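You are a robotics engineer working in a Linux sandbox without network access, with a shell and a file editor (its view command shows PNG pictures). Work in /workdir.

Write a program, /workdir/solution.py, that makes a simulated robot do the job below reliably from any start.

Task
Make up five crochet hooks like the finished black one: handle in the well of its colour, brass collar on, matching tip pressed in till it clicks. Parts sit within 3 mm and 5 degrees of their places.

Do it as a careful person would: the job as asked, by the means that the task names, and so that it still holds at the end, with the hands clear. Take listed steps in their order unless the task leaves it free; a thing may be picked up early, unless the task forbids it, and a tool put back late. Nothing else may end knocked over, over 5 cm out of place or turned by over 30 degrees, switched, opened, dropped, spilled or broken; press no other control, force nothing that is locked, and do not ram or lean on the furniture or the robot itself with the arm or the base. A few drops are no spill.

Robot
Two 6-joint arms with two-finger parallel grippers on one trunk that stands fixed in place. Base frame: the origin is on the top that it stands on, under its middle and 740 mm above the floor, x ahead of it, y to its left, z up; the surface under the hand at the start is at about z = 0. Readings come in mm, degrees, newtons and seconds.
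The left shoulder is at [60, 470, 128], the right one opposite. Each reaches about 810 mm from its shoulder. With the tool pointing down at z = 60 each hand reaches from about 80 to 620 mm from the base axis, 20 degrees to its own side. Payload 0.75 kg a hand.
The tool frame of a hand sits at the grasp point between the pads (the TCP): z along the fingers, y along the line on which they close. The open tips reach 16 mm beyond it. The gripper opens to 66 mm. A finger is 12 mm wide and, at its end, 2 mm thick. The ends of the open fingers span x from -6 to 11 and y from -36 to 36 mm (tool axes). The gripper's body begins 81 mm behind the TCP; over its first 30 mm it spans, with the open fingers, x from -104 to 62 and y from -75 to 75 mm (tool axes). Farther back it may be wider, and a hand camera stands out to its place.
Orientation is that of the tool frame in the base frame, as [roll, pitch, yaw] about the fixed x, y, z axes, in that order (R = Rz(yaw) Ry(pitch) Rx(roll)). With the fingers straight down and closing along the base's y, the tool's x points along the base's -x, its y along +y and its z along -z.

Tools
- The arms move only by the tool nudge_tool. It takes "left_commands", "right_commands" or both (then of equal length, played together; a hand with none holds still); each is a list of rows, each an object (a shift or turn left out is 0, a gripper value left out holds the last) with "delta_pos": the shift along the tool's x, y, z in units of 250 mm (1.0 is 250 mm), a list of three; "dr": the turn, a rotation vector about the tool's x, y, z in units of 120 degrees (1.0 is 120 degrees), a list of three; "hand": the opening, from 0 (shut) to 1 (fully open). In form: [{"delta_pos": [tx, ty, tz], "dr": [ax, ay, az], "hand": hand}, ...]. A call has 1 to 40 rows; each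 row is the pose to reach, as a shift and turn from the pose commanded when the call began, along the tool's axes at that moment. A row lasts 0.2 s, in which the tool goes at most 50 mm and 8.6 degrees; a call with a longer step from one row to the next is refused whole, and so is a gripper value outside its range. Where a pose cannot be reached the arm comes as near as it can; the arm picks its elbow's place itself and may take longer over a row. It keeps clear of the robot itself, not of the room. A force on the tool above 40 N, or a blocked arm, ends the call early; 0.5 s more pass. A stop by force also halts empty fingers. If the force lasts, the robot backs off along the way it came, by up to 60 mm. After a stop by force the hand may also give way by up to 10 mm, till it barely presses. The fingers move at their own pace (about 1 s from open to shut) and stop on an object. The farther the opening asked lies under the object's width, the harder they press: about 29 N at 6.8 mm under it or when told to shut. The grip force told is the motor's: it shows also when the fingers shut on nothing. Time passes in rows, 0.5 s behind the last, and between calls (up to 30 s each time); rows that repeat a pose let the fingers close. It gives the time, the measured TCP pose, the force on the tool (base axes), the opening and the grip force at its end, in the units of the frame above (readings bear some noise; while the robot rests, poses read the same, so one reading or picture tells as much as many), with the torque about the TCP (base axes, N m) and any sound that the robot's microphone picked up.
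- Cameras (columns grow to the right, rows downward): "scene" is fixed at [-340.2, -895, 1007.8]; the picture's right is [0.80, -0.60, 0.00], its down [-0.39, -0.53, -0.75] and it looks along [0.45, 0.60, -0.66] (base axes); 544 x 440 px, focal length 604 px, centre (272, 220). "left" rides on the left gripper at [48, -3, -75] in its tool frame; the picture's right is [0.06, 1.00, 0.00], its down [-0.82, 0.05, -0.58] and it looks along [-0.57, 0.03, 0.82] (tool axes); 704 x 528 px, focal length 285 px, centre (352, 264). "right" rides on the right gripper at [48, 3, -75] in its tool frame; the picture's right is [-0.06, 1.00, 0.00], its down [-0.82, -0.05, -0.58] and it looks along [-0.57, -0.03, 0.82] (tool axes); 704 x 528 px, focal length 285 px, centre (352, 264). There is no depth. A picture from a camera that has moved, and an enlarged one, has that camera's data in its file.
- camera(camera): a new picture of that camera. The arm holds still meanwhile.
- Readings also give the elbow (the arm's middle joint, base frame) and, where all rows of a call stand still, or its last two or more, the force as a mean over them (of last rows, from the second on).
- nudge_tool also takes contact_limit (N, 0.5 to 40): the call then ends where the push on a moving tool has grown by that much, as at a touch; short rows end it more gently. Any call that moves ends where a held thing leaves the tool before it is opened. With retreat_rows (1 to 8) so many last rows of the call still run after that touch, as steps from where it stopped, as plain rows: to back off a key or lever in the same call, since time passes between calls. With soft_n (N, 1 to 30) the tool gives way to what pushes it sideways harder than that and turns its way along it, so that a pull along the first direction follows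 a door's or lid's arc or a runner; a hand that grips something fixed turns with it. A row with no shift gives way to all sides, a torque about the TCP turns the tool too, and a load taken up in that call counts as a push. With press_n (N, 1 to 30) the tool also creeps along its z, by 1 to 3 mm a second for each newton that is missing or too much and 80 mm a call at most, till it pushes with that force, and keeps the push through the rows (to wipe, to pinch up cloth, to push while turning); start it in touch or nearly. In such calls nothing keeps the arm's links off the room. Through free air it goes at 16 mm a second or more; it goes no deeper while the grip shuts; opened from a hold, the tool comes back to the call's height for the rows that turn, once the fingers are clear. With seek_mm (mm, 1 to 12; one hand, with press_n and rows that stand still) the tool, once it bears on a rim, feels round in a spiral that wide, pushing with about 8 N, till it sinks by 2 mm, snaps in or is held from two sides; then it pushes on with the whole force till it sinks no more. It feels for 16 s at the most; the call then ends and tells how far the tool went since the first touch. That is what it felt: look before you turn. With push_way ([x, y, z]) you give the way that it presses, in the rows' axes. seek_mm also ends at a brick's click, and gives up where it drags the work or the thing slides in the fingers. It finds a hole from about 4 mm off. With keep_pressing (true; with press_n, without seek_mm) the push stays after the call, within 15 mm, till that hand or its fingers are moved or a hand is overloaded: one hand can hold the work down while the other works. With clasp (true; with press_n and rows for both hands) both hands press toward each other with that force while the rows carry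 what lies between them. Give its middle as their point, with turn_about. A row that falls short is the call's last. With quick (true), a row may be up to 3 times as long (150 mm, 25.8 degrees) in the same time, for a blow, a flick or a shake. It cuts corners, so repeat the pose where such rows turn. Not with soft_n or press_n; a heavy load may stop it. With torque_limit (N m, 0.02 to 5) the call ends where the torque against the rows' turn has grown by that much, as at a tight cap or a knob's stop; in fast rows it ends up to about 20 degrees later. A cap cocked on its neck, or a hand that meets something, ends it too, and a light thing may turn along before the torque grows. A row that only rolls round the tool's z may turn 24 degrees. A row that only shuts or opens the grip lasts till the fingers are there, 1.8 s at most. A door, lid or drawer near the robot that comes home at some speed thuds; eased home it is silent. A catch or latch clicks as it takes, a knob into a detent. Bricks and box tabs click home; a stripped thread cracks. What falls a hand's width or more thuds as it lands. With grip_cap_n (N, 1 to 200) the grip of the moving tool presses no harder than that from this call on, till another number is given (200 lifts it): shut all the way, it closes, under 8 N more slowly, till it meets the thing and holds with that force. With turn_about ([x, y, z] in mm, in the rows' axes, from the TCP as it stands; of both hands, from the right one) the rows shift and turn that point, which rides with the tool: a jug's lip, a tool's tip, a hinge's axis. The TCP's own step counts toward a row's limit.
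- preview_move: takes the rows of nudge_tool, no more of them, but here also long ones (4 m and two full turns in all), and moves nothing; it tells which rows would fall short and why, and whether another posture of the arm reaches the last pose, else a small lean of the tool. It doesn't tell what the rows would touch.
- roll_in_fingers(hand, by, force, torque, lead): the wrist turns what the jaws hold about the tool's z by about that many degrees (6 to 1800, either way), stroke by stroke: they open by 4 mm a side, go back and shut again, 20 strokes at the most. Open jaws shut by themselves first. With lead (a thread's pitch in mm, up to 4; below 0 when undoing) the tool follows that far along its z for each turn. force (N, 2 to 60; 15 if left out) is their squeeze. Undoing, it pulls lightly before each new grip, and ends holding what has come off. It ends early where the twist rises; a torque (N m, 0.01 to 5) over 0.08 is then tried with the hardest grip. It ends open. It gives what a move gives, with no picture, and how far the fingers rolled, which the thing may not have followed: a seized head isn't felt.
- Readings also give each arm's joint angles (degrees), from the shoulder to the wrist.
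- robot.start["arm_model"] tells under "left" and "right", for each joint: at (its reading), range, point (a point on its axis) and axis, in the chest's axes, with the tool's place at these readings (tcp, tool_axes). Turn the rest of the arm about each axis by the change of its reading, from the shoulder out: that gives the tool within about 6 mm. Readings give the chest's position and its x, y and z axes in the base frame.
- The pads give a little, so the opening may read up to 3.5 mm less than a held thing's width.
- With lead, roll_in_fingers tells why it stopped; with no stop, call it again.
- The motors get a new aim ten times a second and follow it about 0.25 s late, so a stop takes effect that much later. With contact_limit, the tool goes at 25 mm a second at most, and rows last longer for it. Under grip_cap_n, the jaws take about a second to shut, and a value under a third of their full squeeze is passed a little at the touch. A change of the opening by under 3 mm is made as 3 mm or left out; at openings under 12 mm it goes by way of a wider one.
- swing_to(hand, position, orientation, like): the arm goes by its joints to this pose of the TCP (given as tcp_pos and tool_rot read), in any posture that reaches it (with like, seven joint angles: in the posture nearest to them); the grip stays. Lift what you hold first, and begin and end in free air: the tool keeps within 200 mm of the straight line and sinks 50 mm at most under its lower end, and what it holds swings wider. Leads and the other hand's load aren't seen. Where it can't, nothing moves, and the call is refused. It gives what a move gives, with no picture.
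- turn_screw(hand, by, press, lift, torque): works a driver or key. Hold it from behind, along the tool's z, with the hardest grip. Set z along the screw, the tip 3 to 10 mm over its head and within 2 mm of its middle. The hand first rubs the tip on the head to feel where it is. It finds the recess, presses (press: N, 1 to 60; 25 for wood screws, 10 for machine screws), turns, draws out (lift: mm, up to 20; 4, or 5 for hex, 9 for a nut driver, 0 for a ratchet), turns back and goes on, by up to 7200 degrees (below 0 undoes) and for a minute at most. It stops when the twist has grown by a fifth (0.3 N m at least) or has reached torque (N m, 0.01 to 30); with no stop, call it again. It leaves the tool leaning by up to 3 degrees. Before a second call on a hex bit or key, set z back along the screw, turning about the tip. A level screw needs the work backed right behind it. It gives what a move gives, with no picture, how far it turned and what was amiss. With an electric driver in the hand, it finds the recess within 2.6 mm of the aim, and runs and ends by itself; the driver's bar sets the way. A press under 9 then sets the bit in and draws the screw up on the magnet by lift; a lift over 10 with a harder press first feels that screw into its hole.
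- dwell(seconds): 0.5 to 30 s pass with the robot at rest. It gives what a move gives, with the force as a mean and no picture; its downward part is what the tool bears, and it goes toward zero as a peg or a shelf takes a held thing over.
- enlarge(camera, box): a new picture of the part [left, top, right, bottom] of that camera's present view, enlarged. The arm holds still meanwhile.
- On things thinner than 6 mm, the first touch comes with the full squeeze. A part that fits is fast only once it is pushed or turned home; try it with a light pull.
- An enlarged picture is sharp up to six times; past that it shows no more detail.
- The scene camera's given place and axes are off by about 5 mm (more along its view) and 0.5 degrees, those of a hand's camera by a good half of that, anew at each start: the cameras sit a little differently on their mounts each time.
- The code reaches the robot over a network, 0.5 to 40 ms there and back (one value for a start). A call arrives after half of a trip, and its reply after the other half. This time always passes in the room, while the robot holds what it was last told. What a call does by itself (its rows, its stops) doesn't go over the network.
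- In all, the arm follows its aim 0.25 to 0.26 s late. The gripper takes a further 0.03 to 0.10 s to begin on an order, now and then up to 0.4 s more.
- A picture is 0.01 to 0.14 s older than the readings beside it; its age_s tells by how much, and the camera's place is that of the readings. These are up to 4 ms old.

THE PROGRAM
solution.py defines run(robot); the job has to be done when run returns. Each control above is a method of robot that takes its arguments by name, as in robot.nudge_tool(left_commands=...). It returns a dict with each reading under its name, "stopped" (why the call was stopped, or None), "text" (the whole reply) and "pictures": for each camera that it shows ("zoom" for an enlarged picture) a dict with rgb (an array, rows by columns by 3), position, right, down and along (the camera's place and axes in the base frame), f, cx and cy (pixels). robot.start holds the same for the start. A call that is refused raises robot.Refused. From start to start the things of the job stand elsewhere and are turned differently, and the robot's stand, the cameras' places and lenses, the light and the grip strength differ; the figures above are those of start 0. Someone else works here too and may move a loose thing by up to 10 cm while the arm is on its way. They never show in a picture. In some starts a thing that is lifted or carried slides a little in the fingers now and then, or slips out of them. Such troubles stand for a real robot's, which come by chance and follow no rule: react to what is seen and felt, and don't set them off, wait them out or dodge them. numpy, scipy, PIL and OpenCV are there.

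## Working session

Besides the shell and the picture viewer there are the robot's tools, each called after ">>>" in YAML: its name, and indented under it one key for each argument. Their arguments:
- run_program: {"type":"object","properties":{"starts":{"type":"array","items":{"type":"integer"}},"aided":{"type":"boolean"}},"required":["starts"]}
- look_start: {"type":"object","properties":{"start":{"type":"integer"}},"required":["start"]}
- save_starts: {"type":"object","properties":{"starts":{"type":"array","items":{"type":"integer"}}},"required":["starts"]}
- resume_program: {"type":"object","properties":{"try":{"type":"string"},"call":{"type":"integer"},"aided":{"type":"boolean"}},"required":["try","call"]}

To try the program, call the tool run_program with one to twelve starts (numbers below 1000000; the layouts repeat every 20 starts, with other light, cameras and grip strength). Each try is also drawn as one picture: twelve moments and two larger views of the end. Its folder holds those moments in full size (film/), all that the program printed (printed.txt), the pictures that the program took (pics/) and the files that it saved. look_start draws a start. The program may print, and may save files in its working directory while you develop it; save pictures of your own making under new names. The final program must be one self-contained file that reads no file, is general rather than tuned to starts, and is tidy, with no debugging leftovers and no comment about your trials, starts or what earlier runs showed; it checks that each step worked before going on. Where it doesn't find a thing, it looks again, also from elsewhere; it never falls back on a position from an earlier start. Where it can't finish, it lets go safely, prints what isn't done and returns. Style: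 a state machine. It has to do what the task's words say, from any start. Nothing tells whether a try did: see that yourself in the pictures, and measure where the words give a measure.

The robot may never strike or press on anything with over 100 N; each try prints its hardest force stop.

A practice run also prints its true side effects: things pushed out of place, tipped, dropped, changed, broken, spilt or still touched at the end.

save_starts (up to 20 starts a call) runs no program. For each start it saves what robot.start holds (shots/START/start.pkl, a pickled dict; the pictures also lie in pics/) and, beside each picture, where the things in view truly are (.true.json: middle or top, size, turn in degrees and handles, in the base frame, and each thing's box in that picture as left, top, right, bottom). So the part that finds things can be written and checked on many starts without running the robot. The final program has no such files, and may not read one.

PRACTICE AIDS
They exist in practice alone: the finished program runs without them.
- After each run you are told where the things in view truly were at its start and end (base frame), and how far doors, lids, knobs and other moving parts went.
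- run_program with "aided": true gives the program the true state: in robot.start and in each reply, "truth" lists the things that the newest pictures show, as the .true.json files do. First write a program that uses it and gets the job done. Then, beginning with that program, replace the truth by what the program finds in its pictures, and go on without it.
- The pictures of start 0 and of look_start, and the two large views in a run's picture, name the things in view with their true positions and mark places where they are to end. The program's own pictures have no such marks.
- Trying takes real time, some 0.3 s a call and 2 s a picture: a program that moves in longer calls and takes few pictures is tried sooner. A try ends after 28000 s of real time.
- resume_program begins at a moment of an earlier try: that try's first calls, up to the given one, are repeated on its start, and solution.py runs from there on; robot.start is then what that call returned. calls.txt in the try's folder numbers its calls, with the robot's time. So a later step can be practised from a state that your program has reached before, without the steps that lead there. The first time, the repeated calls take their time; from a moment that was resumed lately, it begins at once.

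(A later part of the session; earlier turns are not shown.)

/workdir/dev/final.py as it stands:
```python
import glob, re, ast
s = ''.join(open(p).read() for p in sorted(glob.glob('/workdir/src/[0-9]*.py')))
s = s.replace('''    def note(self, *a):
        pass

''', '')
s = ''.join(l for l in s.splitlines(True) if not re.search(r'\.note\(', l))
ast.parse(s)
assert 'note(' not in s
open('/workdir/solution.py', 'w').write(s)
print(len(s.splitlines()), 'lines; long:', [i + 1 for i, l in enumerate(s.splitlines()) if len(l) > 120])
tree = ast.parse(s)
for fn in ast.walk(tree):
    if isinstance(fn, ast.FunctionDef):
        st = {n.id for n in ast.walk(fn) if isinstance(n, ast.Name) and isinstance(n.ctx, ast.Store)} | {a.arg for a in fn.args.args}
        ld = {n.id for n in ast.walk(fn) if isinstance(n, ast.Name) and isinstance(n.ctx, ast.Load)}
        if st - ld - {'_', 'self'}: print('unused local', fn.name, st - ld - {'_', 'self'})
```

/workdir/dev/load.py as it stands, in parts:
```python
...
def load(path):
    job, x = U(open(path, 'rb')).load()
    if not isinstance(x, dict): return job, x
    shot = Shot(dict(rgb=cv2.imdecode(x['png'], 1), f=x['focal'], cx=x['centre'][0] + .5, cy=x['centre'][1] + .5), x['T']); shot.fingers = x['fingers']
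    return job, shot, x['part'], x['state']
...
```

```bash
cd /workdir && cp -r src dev/src_044 && python3 dev/final.py && python3 dev/lint.py solution.py; wc -l solution.py; grep -n "note(\|pickle\|open(" solution.py; cp solution.py dev/final_044.py; rm -rf runs/042_* runs/043_* runs/037_* runs/038_*; df -h /workdir | tail -1
```

```text
1774 lines; long: []
unused local edges {'eye'}
1774 solution.py
/dev/vda        252G  5.7G   76G   7% /
```

>>> run_program:
  starts: [5016,5017,5018,5019,5001,5002,5003,5005,5008,5015]

```text
start 5016: the program ran to its end; ended at 857 s after 651 calls; force stops 0; side effects: none; picture: runs/044_start5016/film.png
truly, at the start (base frame, mm): hook stand middle [329.0, -80.0, 20.0], turned -168.0 degrees; hook handle middle [377.0, 200.0, 57.0], turned -80.0 degrees; brass collar middle [261.0, -311.0, 25.0], turned -91.0 degrees; hook handle middle [283.0, 213.0, 57.0], turned -80.0 degrees; brass collar middle [260.0, -359.0, 25.0], turned -91.0 degrees; hook handle middle [305.0, 95.0, 57.0], turned -80.0 degrees; brass collar middle [259.0, -407.0, 25.0], turned -91.0 degrees; hook handle middle [388.0, 141.0, 57.0], turned -80.0 degrees; brass collar middle [259.0, -455.0, 25.0], turned -91.0 degrees; hook handle middle [294.0, 154.0, 57.0], turned -80.0 degrees; brass collar middle [258.0, -503.0, 25.0], turned -91.0 degrees; hook tip middle [324.0, -408.0, 46.0], turned -91.0 degrees; hook tip middle [379.0, -444.0, 46.0], turned -91.0 degrees; hook tip middle [324.0, -478.0, 46.0], turned -91.0 degrees; hook tip middle [325.0, -338.0, 46.0], turned -91.0 degrees; hook tip middle [380.0, -374.0, 46.0], turned -91.0 degrees
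truly, at the end (base frame, mm): hook stand middle [329.0, -80.0, 20.0], turned -168.0 degrees; hook handle middle [449.0, -68.0, 62.0], turned -102.0 degrees; brass collar middle [355.0, -87.0, 107.0], turned -50.0 degrees; hook handle middle [402.0, -77.0, 62.0], turned -75.0 degrees; brass collar middle [449.0, -67.0, 107.0], turned -100.0 degrees; hook handle middle [355.0, -87.0, 62.0], turned -73.0 degrees; brass collar middle [402.0, -78.0, 107.0], turned -27.0 degrees; hook handle middle [308.0, -96.0, 62.0], turned -117.0 degrees; brass collar middle [308.0, -96.0, 107.0], turned -5.0 degrees; hook handle middle [261.0, -106.0, 62.0], turned -104.0 degrees; brass collar middle [262.0, -106.0, 107.0], turned -54.0 degrees; hook tip middle [449.0, -67.0, 140.0], turned -170.0 degrees; hook tip middle [402.0, -77.0, 140.0], turned -169.0 degrees; hook tip middle [355.0, -87.0, 140.0], turned -169.0 degrees; hook tip middle [308.0, -96.0, 140.0], turned -169.0 degrees; hook tip middle [261.0, -106.0, 140.0], turned -168.0 degrees
approach: the brass collar is not where it was

start 5017: the program ran to its end; ended at 945 s after 709 calls; force stops 0; side effects: none; picture: runs/044_start5017/film.png
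truly, at the start (base frame, mm): hook stand middle [347.0, -143.0, 20.0], turned 177.0 degrees; hook handle middle [394.0, 216.0, 57.0], turned -88.0 degrees; brass collar middle [284.0, -301.0, 25.0], turned -99.0 degrees; hook handle middle [303.0, 243.0, 57.0], turned -88.0 degrees; brass collar middle [277.0, -349.0, 25.0], turned -99.0 degrees; hook handle middle [307.0, 123.0, 57.0], turned -88.0 degrees; brass collar middle [270.0, -396.0, 25.0], turned -99.0 degrees; hook handle middle [396.0, 156.0, 57.0], turned -88.0 degrees; brass collar middle [262.0, -443.0, 25.0], turned -99.0 degrees; hook handle middle [305.0, 183.0, 57.0], turned -88.0 degrees; brass collar middle [255.0, -491.0, 25.0], turned -99.0 degrees; hook tip middle [334.0, -406.0, 46.0], turned -99.0 degrees; hook tip middle [383.0, -449.0, 46.0], turned -99.0 degrees; hook tip middle [323.0, -475.0, 46.0], turned -99.0 degrees; hook tip middle [345.0, -337.0, 46.0], turned -99.0 degrees; hook tip middle [394.0, -380.0, 46.0], turned -99.0 degrees
truly, at the end (base frame, mm): hook stand middle [347.0, -143.0, 20.0], turned 177.0 degrees; hook handle middle [467.0, -162.0, 62.0], turned -121.0 degrees; brass collar middle [323.0, -153.0, 107.0], turned -58.0 degrees; hook handle middle [419.0, -159.0, 62.0], turned -153.0 degrees; brass collar middle [418.0, -159.0, 107.0], turned -61.0 degrees; hook handle middle [371.0, -156.0, 62.0], turned -108.0 degrees; brass collar middle [467.0, -162.0, 107.0], turned -58.0 degrees; hook handle middle [323.0, -154.0, 62.0], turned -152.0 degrees; brass collar middle [275.0, -151.0, 107.0], turned -74.0 degrees; hook handle middle [275.0, -151.0, 62.0], turned -9.0 degrees; brass collar middle [370.0, -156.0, 107.0], turned -14.0 degrees; hook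 tip middle [467.0, -161.0, 140.0], turned 177.0 degrees; hook tip middle [419.0, -159.0, 140.0], turned 176.0 degrees; hook tip middle [371.0, -156.0, 140.0], turned 177.0 degrees; hook tip middle [323.0, -154.0, 140.0], turned 176.0 degrees; hook tip middle [275.0, -151.0, 140.0], turned 177.0 degrees

start 5018: the program ran to its end; ended at 875 s after 683 calls; force stops 0; side effects: none; picture: runs/044_start5018/film.png
truly, at the start (base frame, mm): hook stand middle [289.0, -182.0, 20.0], turned -2.0 degrees; hook handle middle [322.0, 188.0, 57.0], turned -85.0 degrees; brass collar middle [228.0, -366.0, 25.0], turned -91.0 degrees; hook handle middle [229.0, 210.0, 57.0], turned -85.0 degrees; brass collar middle [227.0, -414.0, 25.0], turned -91.0 degrees; hook handle middle [239.0, 91.0, 57.0], turned -85.0 degrees; brass collar middle [226.0, -462.0, 25.0], turned -91.0 degrees; hook handle middle [327.0, 128.0, 57.0], turned -85.0 degrees; brass collar middle [225.0, -510.0, 25.0], turned -91.0 degrees; hook handle middle [234.0, 150.0, 57.0], turned -85.0 degrees; brass collar middle [224.0, -558.0, 25.0], turned -91.0 degrees; hook tip middle [291.0, -463.0, 46.0], turned -91.0 degrees; hook tip middle [345.0, -499.0, 46.0], turned -91.0 degrees; hook tip middle [289.0, -533.0, 46.0], turned -91.0 degrees; hook tip middle [292.0, -393.0, 46.0], turned -91.0 degrees; hook tip middle [347.0, -429.0, 46.0], turned -91.0 degrees
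truly, at the end (base frame, mm): hook stand middle [289.0, -182.0, 20.0], turned -2.0 degrees; hook handle middle [169.0, -167.0, 62.0], turned -86.0 degrees; brass collar middle [313.0, -171.0, 107.0], turned -80.0 degrees; hook handle middle [217.0, -168.0, 62.0], turned -148.0 degrees; brass collar middle [169.0, -166.0, 107.0], turned -41.0 degrees; hook handle middle [265.0, -170.0, 62.0], turned -101.0 degrees; brass collar middle [360.0, -173.0, 107.0], turned -69.0 degrees; hook handle middle [313.0, -171.0, 62.0], turned -126.0 degrees; brass collar middle [217.0, -168.0, 107.0], turned -4.0 degrees; hook handle middle [361.0, -172.0, 62.0], turned -78.0 degrees; brass collar middle [265.0, -170.0, 107.0], turned 4.0 degrees; hook tip middle [169.0, -166.0, 140.0], turned -1.0 degrees; hook tip middle [217.0, -168.0, 140.0], turned -2.0 degrees; hook tip middle [265.0, -169.0, 140.0], turned -2.0 degrees; hook tip middle [313.0, -171.0, 140.0], turned -2.0 degrees; hook tip middle [361.0, -172.0, 140.0], turned -2.0 degrees

start 5019: the program ran to its end; ended at 919 s after 690 calls; force stops 0; side effects: none; picture: runs/044_start5019/film.png
truly, at the start (base frame, mm): hook stand middle [325.0, -200.0, 20.0], turned -116.0 degrees; hook handle middle [366.0, 144.0, 57.0], turned -84.0 degrees; brass collar middle [257.0, -435.0, 25.0], turned -94.0 degrees; hook handle middle [274.0, 165.0, 57.0], turned -84.0 degrees; brass collar middle [253.0, -483.0, 25.0], turned -94.0 degrees; hook handle middle [285.0, 46.0, 57.0], turned -84.0 degrees; brass collar middle [250.0, -531.0, 25.0], turned -94.0 degrees; hook handle middle [372.0, 84.0, 57.0], turned -84.0 degrees; brass collar middle [246.0, -579.0, 25.0], turned -94.0 degrees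; hook handle middle [279.0, 106.0, 57.0], turned -84.0 degrees; brass collar middle [242.0, -627.0, 25.0], turned -94.0 degrees; hook tip middle [314.0, -536.0, 46.0], turned -94.0 degrees; hook tip middle [367.0, -575.0, 46.0], turned -94.0 degrees; hook tip middle [309.0, -606.0, 46.0], turned -94.0 degrees; hook tip middle [320.0, -466.0, 46.0], turned -94.0 degrees; hook tip middle [372.0, -505.0, 46.0], turned -94.0 degrees
truly, at the end (base frame, mm): hook stand middle [326.0, -200.0, 20.0], turned -116.0 degrees; hook handle middle [389.0, -97.0, 62.0], turned -172.0 degrees; brass collar middle [368.0, -140.0, 107.0], turned -125.0 degrees; hook handle middle [368.0, -140.0, 62.0], turned -162.0 degrees; brass collar middle [346.0, -183.0, 107.0], turned -91.0 degrees; hook handle middle [346.0, -183.0, 62.0], turned -148.0 degrees; brass collar middle [389.0, -97.0, 107.0], turned -70.0 degrees; hook handle middle [325.0, -226.0, 62.0], turned 125.0 degrees; brass collar middle [325.0, -227.0, 107.0], turned -79.0 degrees; hook handle middle [304.0, -270.0, 62.0], turned 136.0 degrees; brass collar middle [304.0, -270.0, 107.0], turned -7.0 degrees; hook tip middle [390.0, -97.0, 140.0], turned -116.0 degrees; hook tip middle [368.0, -140.0, 140.0], turned -116.0 degrees; hook tip middle [347.0, -183.0, 140.0], turned -116.0 degrees; hook tip middle [326.0, -227.0, 140.0], turned -117.0 degrees; hook tip middle [305.0, -270.0, 140.0], turned -117.0 degrees

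start 5001: the program ran to its end; ended at 1244 s after 986 calls; force stops 0; side effects: none; picture: runs/044_start5001/film.png
truly, at the start (base frame, mm): hook stand middle [309.0, -131.0, 20.0], turned 23.0 degrees; hook handle middle [329.0, 197.0, 57.0], turned -98.0 degrees; brass collar middle [213.0, -324.0, 25.0], turned -85.0 degrees; hook handle middle [244.0, 239.0, 57.0], turned -98.0 degrees; brass collar middle [217.0, -371.0, 25.0], turned -85.0 degrees; hook handle middle [227.0, 120.0, 57.0], turned -98.0 degrees; brass collar middle [221.0, -419.0, 25.0], turned -85.0 degrees; hook handle middle [321.0, 137.0, 57.0], turned -98.0 degrees; brass collar middle [225.0, -467.0, 25.0], turned -85.0 degrees; hook handle middle [236.0, 179.0, 57.0], turned -98.0 degrees; brass collar middle [229.0, -515.0, 25.0], turned -85.0 degrees; hook tip middle [286.0, -414.0, 46.0], turned -85.0 degrees; hook tip middle [343.0, -444.0, 46.0], turned -85.0 degrees; hook tip middle [291.0, -484.0, 46.0], turned -85.0 degrees; hook tip middle [280.0, -344.0, 46.0], turned -85.0 degrees; hook tip middle [338.0, -375.0, 46.0], turned -85.0 degrees
truly, at the end (base frame, mm): hook stand middle [309.0, -131.0, 20.0], turned 23.0 degrees; hook handle middle [194.0, -167.0, 62.0], turned -168.0 degrees; brass collar middle [283.0, -130.0, 107.0], turned -47.0 degrees; hook handle middle [238.0, -149.0, 62.0], turned -90.0 degrees; brass collar middle [238.0, -149.0, 107.0], turned -11.0 degrees; hook handle middle [282.0, -130.0, 62.0], turned -89.0 degrees; brass collar middle [194.0, -167.0, 107.0], turned 33.0 degrees; hook handle middle [326.0, -111.0, 62.0], turned -140.0 degrees; hook handle middle [370.0, -93.0, 62.0], turned -60.0 degrees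; brass collar middle [326.0, -110.0, 107.0], turned 40.0 degrees; hook tip middle [194.0, -167.0, 140.0], turned 22.0 degrees; hook tip middle [238.0, -148.0, 140.0], turned 22.0 degrees; hook tip middle [282.0, -130.0, 140.0], turned 24.0 degrees; hook tip middle [326.0, -111.0, 140.0], turned 24.0 degrees; hook tip middle [370.0, -92.0, 140.0], turned 23.0 degrees; hook tip board middle [274.0, -416.0, 10.0], turned -86.0 degrees
enter: the brass collar does not go in
enter: the blue tip does not go in

start 5002: the program ran to its end; ended at 913 s after 679 calls; force stops 0; side effects: none; picture: runs/044_start5002/film.png
truly, at the start (base frame, mm): hook stand middle [254.0, -142.0, 20.0], turned 149.0 degrees; hook handle middle [375.0, 227.0, 57.0], turned -84.0 degrees; brass collar middle [268.0, -318.0, 25.0], turned -99.0 degrees; hook handle middle [282.0, 247.0, 57.0], turned -84.0 degrees; brass collar middle [261.0, -366.0, 25.0], turned -99.0 degrees; hook handle middle [295.0, 128.0, 57.0], turned -84.0 degrees; brass collar middle [253.0, -413.0, 25.0], turned -99.0 degrees; hook handle middle [381.0, 167.0, 57.0], turned -84.0 degrees; brass collar middle [245.0, -460.0, 25.0], turned -99.0 degrees; hook handle middle [289.0, 188.0, 57.0], turned -84.0 degrees; brass collar middle [238.0, -508.0, 25.0], turned -99.0 degrees; hook tip middle [317.0, -424.0, 46.0], turned -99.0 degrees; hook tip middle [366.0, -467.0, 46.0], turned -99.0 degrees; hook tip middle [306.0, -493.0, 46.0], turned -99.0 degrees; hook tip middle [328.0, -354.0, 46.0], turned -99.0 degrees; hook tip middle [377.0, -398.0, 46.0], turned -99.0 degrees
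truly, at the end (base frame, mm): hook stand middle [255.0, -142.0, 20.0], turned 149.0 degrees; hook handle middle [351.0, -215.0, 62.0], turned -91.0 degrees; hook handle middle [310.0, -189.0, 62.0], turned -166.0 degrees; brass collar middle [310.0, -189.0, 107.0], turned -72.0 degrees; hook handle middle [269.0, -164.0, 62.0], turned -136.0 degrees; brass collar middle [350.0, -215.0, 107.0], turned -90.0 degrees; hook handle middle [228.0, -139.0, 62.0], turned -112.0 degrees; hook handle middle [187.0, -115.0, 62.0], turned 165.0 degrees; brass collar middle [269.0, -165.0, 107.0], turned -27.0 degrees; hook tip middle [351.0, -214.0, 140.0], turned 148.0 degrees; hook tip middle [310.0, -189.0, 140.0], turned 150.0 degrees; hook tip middle [269.0, -164.0, 140.0], turned 149.0 degrees; hook tip middle [228.0, -139.0, 140.0], turned 148.0 degrees; hook tip middle [187.0, -115.0, 140.0], turned 149.0 degrees; hook tip board middle [307.0, -422.0, 10.0], turned -99.0 degrees; handle board middle [333.0, 192.0, 10.0], turned -84.0 degrees

start 5003: the program ran to its end; ended at 966 s after 731 calls; force stops 0; side effects: none; picture: runs/044_start5003/film.png
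truly, at the start (base frame, mm): hook stand middle [245.0, -170.0, 20.0], turned -161.0 degrees; hook handle middle [384.0, 216.0, 57.0], turned -84.0 degrees; brass collar middle [263.0, -335.0, 25.0], turned -92.0 degrees; hook handle middle [291.0, 235.0, 57.0], turned -84.0 degrees; brass collar middle [261.0, -383.0, 25.0], turned -92.0 degrees; hook handle middle [304.0, 116.0, 57.0], turned -84.0 degrees; brass collar middle [260.0, -431.0, 25.0], turned -92.0 degrees; hook handle middle [390.0, 156.0, 57.0], turned -84.0 degrees; brass collar middle [258.0, -479.0, 25.0], turned -92.0 degrees; hook handle middle [297.0, 176.0, 57.0], turned -84.0 degrees; brass collar middle [256.0, -527.0, 25.0], turned -92.0 degrees; hook tip middle [325.0, -433.0, 46.0], turned -92.0 degrees; hook tip middle [378.0, -470.0, 46.0], turned -92.0 degrees; hook tip middle [322.0, -503.0, 46.0], turned -92.0 degrees; hook tip middle [327.0, -363.0, 46.0], turned -92.0 degrees; hook tip middle [381.0, -400.0, 46.0], turned -92.0 degrees
truly, at the end (base frame, mm): hook stand middle [246.0, -169.0, 20.0], turned -161.0 degrees; hook handle middle [363.0, -142.0, 62.0], turned -85.0 degrees; brass collar middle [317.0, -157.0, 107.0], turned -24.0 degrees; hook handle middle [317.0, -157.0, 62.0], turned -95.0 degrees; brass collar middle [272.0, -173.0, 107.0], turned -17.0 degrees; hook handle middle [272.0, -173.0, 62.0], turned -70.0 degrees; brass collar middle [363.0, -142.0, 107.0], turned -9.0 degrees; hook handle middle [227.0, -189.0, 62.0], turned -54.0 degrees; brass collar middle [181.0, -204.0, 107.0], turned -38.0 degrees; hook handle middle [181.0, -204.0, 62.0], turned 23.0 degrees; brass collar middle [227.0, -189.0, 107.0], turned 22.0 degrees; hook tip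 middle [363.0, -142.0, 140.0], turned -161.0 degrees; hook tip middle [317.0, -157.0, 140.0], turned -162.0 degrees; hook tip middle [272.0, -173.0, 140.0], turned -160.0 degrees; hook tip middle [227.0, -188.0, 140.0], turned -161.0 degrees; hook tip middle [181.0, -204.0, 140.0], turned -162.0 degrees

start 5005: the program ran to its end; ended at 927 s after 729 calls; force stops 0; side effects: none; picture: runs/044_start5005/film.png
truly, at the start (base frame, mm): hook stand middle [321.0, -259.0, 20.0], turned 151.0 degrees; hook handle middle [376.0, 102.0, 57.0], turned -110.0 degrees; brass collar middle [268.0, -423.0, 25.0], turned -100.0 degrees; hook handle middle [302.0, 161.0, 57.0], turned -110.0 degrees; brass collar middle [260.0, -470.0, 25.0], turned -100.0 degrees; hook handle middle [261.0, 48.0, 57.0], turned -110.0 degrees; brass collar middle [252.0, -517.0, 25.0], turned -100.0 degrees; hook handle middle [356.0, 45.0, 57.0], turned -110.0 degrees; brass collar middle [244.0, -565.0, 25.0], turned -100.0 degrees; hook handle middle [281.0, 104.0, 57.0], turned -110.0 degrees; brass collar middle [236.0, -612.0, 25.0], turned -100.0 degrees; hook tip middle [316.0, -528.0, 46.0], turned -100.0 degrees; hook tip middle [364.0, -572.0, 46.0], turned -100.0 degrees; hook tip middle [304.0, -597.0, 46.0], turned -100.0 degrees; hook tip middle [328.0, -459.0, 46.0], turned -100.0 degrees; hook tip middle [376.0, -503.0, 46.0], turned -100.0 degrees
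truly, at the end (base frame, mm): hook stand middle [321.0, -259.0, 20.0], turned 151.0 degrees; hook handle middle [420.0, -327.0, 62.0], turned -154.0 degrees; brass collar middle [336.0, -281.0, 107.0], turned -73.0 degrees; hook handle middle [378.0, -304.0, 62.0], turned -118.0 degrees; hook handle middle [336.0, -281.0, 62.0], turned -125.0 degrees; brass collar middle [420.0, -327.0, 107.0], turned -41.0 degrees; hook handle middle [294.0, -257.0, 62.0], turned -124.0 degrees; brass collar middle [378.0, -304.0, 107.0], turned -20.0 degrees; hook tip middle [419.0, -328.0, 140.0], turned 151.0 degrees; hook tip middle [378.0, -304.0, 140.0], turned 150.0 degrees; hook tip middle [336.0, -281.0, 140.0], turned 152.0 degrees; hook tip middle [294.0, -257.0, 140.0], turned 151.0 degrees; hook tip middle [252.0, -234.0, 140.0], turned 152.0 degrees; hook tip board middle [302.0, -525.0, 10.0], turned -100.0 degrees; finished crochet hook middle [210.0, -210.0, 95.0], turned 151.0 degrees

start 5008: the program ran to its end; ended at 897 s after 672 calls; force stops 0; side effects: none; picture: runs/044_start5008/film.png
truly, at the start (base frame, mm): hook stand middle [330.0, -154.0, 20.0], turned 165.0 degrees; hook handle middle [368.0, 193.0, 57.0], turned -102.0 degrees; brass collar middle [270.0, -313.0, 25.0], turned -93.0 degrees; hook handle middle [286.0, 241.0, 57.0], turned -102.0 degrees; brass collar middle [267.0, -361.0, 25.0], turned -93.0 degrees; hook handle middle [261.0, 123.0, 57.0], turned -102.0 degrees; brass collar middle [265.0, -409.0, 25.0], turned -93.0 degrees; hook handle middle [355.0, 134.0, 57.0], turned -102.0 degrees; brass collar middle [262.0, -457.0, 25.0], turned -93.0 degrees; hook handle middle [273.0, 182.0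, 57.0], turned -102.0 degrees; brass collar middle [260.0, -505.0, 25.0], turned -93.0 degrees; hook tip middle [330.0, -412.0, 46.0], turned -93.0 degrees; hook tip middle [383.0, -450.0, 46.0], turned -93.0 degrees; hook tip middle [326.0, -482.0, 46.0], turned -93.0 degrees; hook tip middle [333.0, -342.0, 46.0], turned -93.0 degrees; hook tip middle [387.0, -380.0, 46.0], turned -93.0 degrees
truly, at the end (base frame, mm): hook stand middle [330.0, -154.0, 20.0], turned 166.0 degrees; hook handle middle [443.0, -196.0, 62.0], turned -140.0 degrees; brass collar middle [397.0, -184.0, 107.0], turned -79.0 degrees; hook handle middle [397.0, -184.0, 62.0], turned -146.0 degrees; brass collar middle [350.0, -172.0, 107.0], turned -64.0 degrees; hook handle middle [350.0, -172.0, 62.0], turned -93.0 degrees; brass collar middle [304.0, -160.0, 107.0], turned -55.0 degrees; hook handle middle [304.0, -160.0, 62.0], turned 105.0 degrees; brass collar middle [257.0, -148.0, 107.0], turned -94.0 degrees; hook handle middle [257.0, -148.0, 62.0], turned -50.0 degrees; brass collar middle [443.0, -196.0, 107.0], turned -8.0 degrees; hook tip middle [443.0, -196.0, 140.0], turned 166.0 degrees; hook tip middle [397.0, -184.0, 140.0], turned 165.0 degrees; hook tip middle [350.0, -172.0, 140.0], turned 166.0 degrees; hook tip middle [304.0, -160.0, 140.0], turned 166.0 degrees; hook tip middle [257.0, -148.0, 140.0], turned 166.0 degrees

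start 5015: the program ran to its end; ended at 798 s after 633 calls; force stops 0; side effects: none; picture: runs/044_start5015/film.png
truly, at the start (base frame, mm): hook stand middle [293.0, -60.0, 20.0], turned 2.0 degrees; hook handle middle [385.0, 202.0, 57.0], turned -95.0 degrees; brass collar middle [268.0, -314.0, 25.0], turned -90.0 degrees; hook handle middle [298.0, 239.0, 57.0], turned -95.0 degrees; brass collar middle [268.0, -362.0, 25.0], turned -90.0 degrees; hook handle middle [288.0, 119.0, 57.0], turned -95.0 degrees; brass collar middle [267.0, -410.0, 25.0], turned -90.0 degrees; hook handle middle [380.0, 142.0, 57.0], turned -95.0 degrees; brass collar middle [267.0, -458.0, 25.0], turned -90.0 degrees; hook handle middle [293.0, 179.0, 57.0], turned -95.0 degrees; brass collar middle [267.0, -506.0, 25.0], turned -90.0 degrees; hook tip middle [332.0, -410.0, 46.0], turned -90.0 degrees; hook tip middle [387.0, -446.0, 46.0], turned -90.0 degrees; hook tip middle [332.0, -480.0, 46.0], turned -90.0 degrees; hook tip middle [333.0, -340.0, 46.0], turned -90.0 degrees; hook tip middle [388.0, -376.0, 46.0], turned -90.0 degrees
truly, at the end (base frame, mm): hook stand middle [293.0, -60.0, 20.0], turned 2.0 degrees; hook handle middle [173.0, -52.0, 62.0], turned -127.0 degrees; brass collar middle [269.0, -49.0, 107.0], turned -52.0 degrees; hook handle middle [221.0, -50.0, 62.0], turned -110.0 degrees; brass collar middle [221.0, -51.0, 107.0], turned -66.0 degrees; hook handle middle [269.0, -49.0, 62.0], turned -97.0 degrees; brass collar middle [174.0, -52.0, 107.0], turned -36.0 degrees; hook handle middle [317.0, -47.0, 62.0], turned -124.0 degrees; brass collar middle [317.0, -47.0, 107.0], turned 11.0 degrees; hook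 handle middle [365.0, -46.0, 62.0], turned -79.0 degrees; brass collar middle [365.0, -46.0, 107.0], turned -25.0 degrees; hook tip middle [173.0, -51.0, 140.0], turned 2.0 degrees; hook tip middle [221.0, -50.0, 140.0], turned 0.0 degrees; hook tip middle [269.0, -49.0, 140.0], turned 1.0 degrees; hook tip middle [317.0, -47.0, 140.0], turned 1.0 degrees; hook tip middle [365.0, -46.0, 140.0], turned 2.0 degrees
```

```bash
cd /workdir && for s in 5001 5002 5005; do ls runs/044_start$s; ls runs/044_start$s/pics | tail -4; ls runs/044_start$s/film; cat runs/044_start$s/printed.txt; done
```

```text
calls.txt
film
film.png
pics
printed.txt
solution.py
997_zoom.json
997_zoom.png
999_right.json
999_right.png
00_0s.png
01_72s.png
02_113s.png
03_151s.png
04_207s.png
05_297s.png
06_422s.png
07_582s.png
08_798s.png
09_933s.png
10_1090s.png
11_1244s.png
enter: the brass collar does not go in
enter: the blue tip does not go in
calls.txt
film
film.png
pics
printed.txt
solution.py
725_right.json
725_right.png
726_zoom.json
726_zoom.png
00_0s.png
01_28s.png
02_95s.png
03_118s.png
04_159s.png
05_200s.png
06_298s.png
07_379s.png
08_472s.png
09_584s.png
10_805s.png
11_913s.png
calls.txt
film
film.png
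pics
printed.txt
solution.py
781_right.json
781_right.png
782_zoom.json
782_zoom.png
00_0s.png
01_50s.png
02_85s.png
03_108s.png
04_153s.png
05_215s.png
06_304s.png
07_420s.png
08_582s.png
09_683s.png
10_799s.png
11_927s.png
```

View /workdir/runs/044_start5005/film.png

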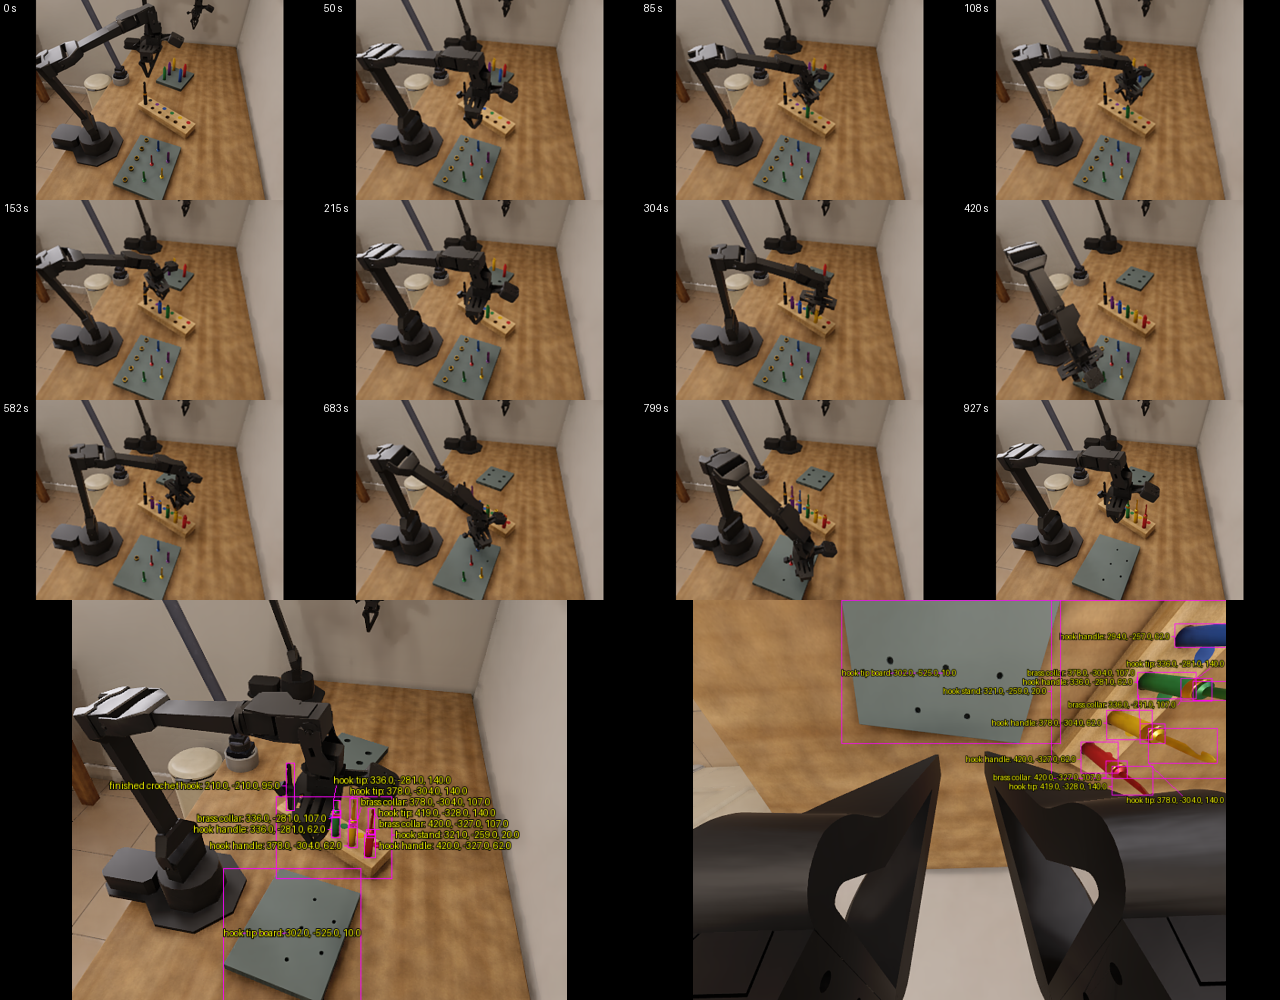

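```bash
cd /workdir && cat > dev/late.py <<'EOF'
"""montage: for each run dir, the latest hand pictures that look at the stand from high up"""
import sys,glob,json,cv2,numpy as np,os
rows=[]
for d in sys.argv[1:]:
    fs=sorted(glob.glob(d+'/pics/*_right.png')+glob.glob(d+'/pics/*_left.png'),key=lambda f:int(os.path.basename(f).split('_')[0]))
    film=sorted(glob.glob(d+'/film/*.png'))
    ims=[cv2.resize(cv2.imread(f),(560,420)) for f in (film[-2],fs[-5],fs[-1])]
    rows.append(np.hstack(ims))
cv2.imwrite('/tmp/a.png',np.vstack(rows))
EOF
python3 dev/late.py runs/044_start5001 runs/044_start5002 runs/044_start5005
```

```text
(no output)
```

View /tmp/a.png

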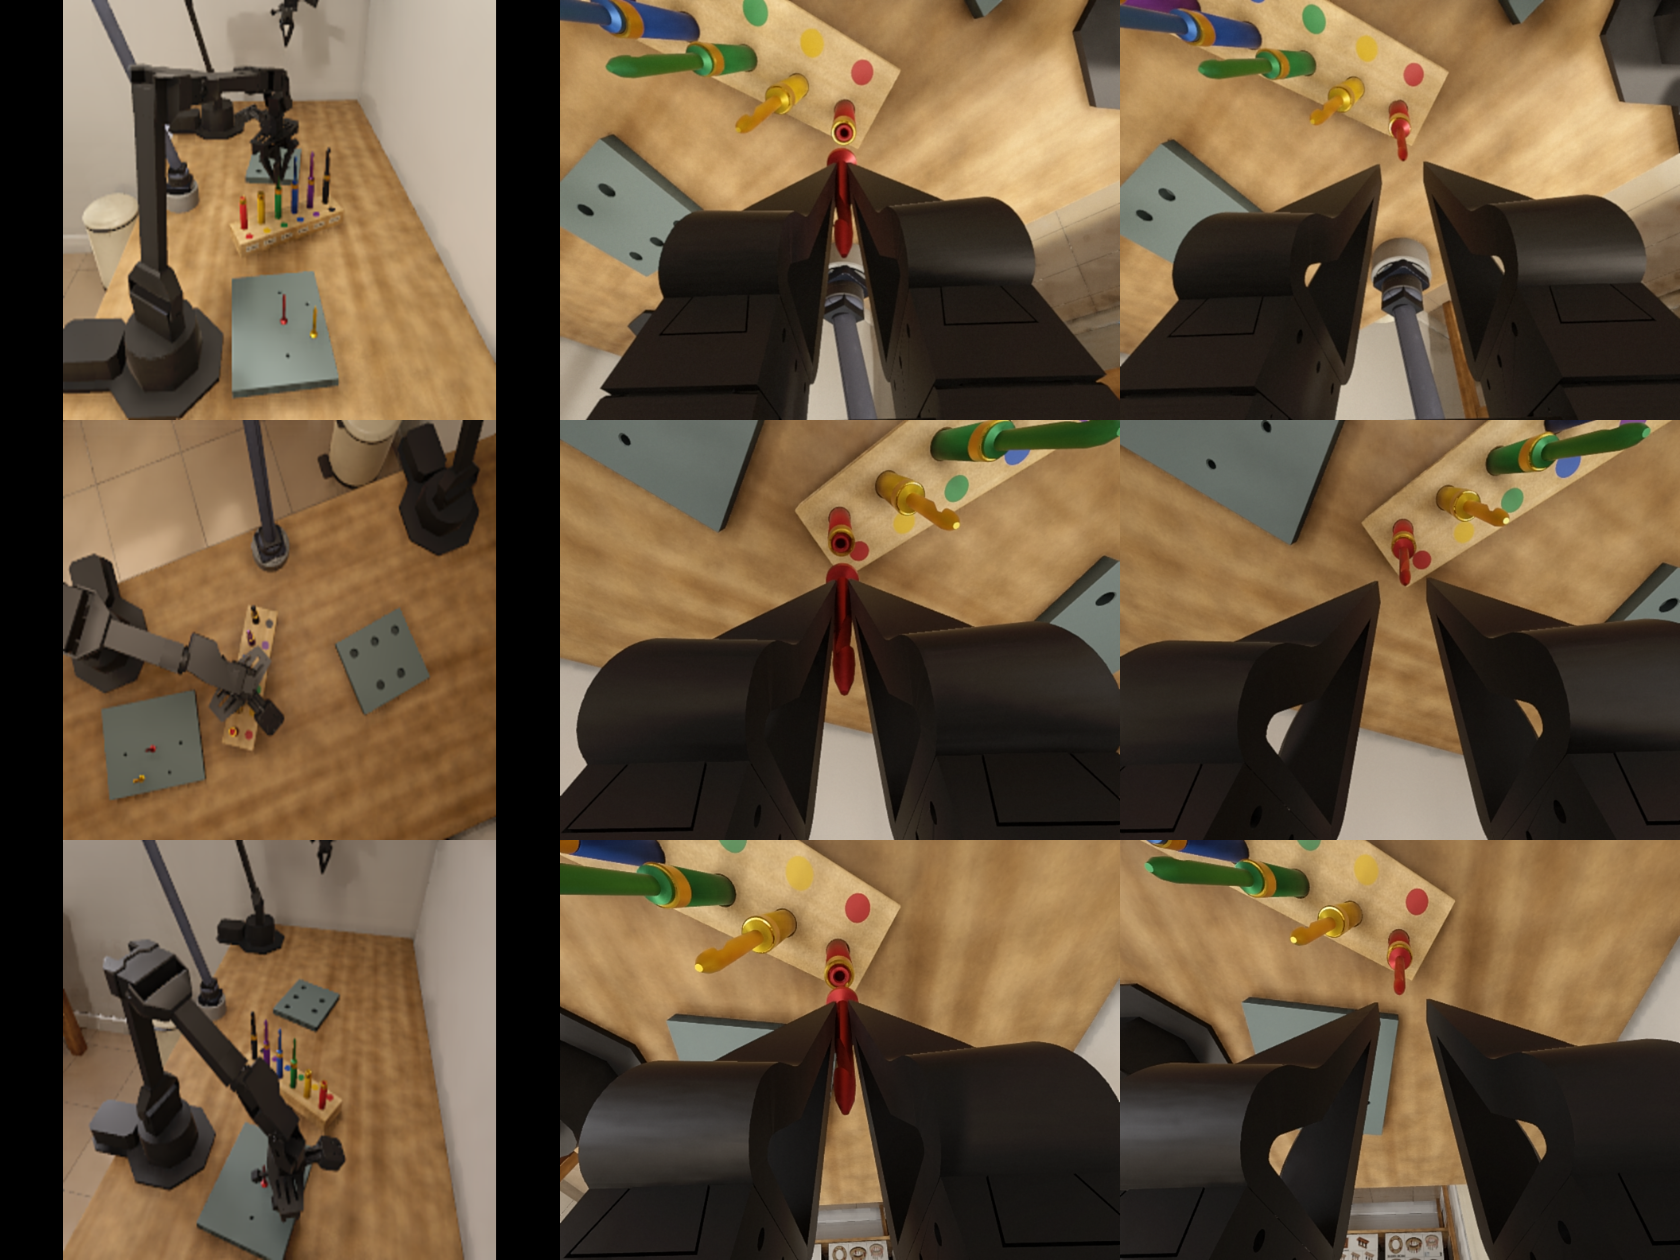

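```bash
cd /workdir && grep -n "snap" runs/044_start5002/calls.txt | cut -c1-200; sed -n 1,3p runs/044_start5002/calls.txt | cut -c1-200; python3 - <<'EOF'
import glob,json,os,cv2,numpy as np
d='runs/044_start5002'
fs=sorted(glob.glob(d+'/pics/*_right.json'),key=lambda f:int(os.path.basename(f).split('_')[0]))
P=np.array([[228,-139,107],[187,-115,107]],float)
good=[]
for f in fs:
    j=json.load(open(f)); 
    k={a:np.array(j[a]) for a in ('position','right','down','along')}
    r=P-k['position']; z=r@k['along']; u=r@k['right']/z*285+352; v=r@k['down']/z*285+264
    if (z>0).all() and (u>40).all() and (u<660).all() and (v>10).all() and (v<220).all(): good.append(f)
print(good[-8:])
ims=[cv2.imread(f[:-4]+'png') for f in (good[-1],good[-4])]
cv2.imwrite('/tmp/a.png',np.hstack(ims))
EOF
```

```text
1 0.8 s swing_to
2 3.4 s nudge_tool
3 4.1 s swing_to
['runs/044_start5002/pics/567_right.json', 'runs/044_start5002/pics/584_right.json', 'runs/044_start5002/pics/589_right.json', 'runs/044_start5002/pics/610_right.json', 'runs/044_start5002/pics/614_right.json', 'runs/044_start5002/pics/617_right.json', 'runs/044_start5002/pics/631_right.json', 'runs/044_start5002/pics/636_right.json']
```

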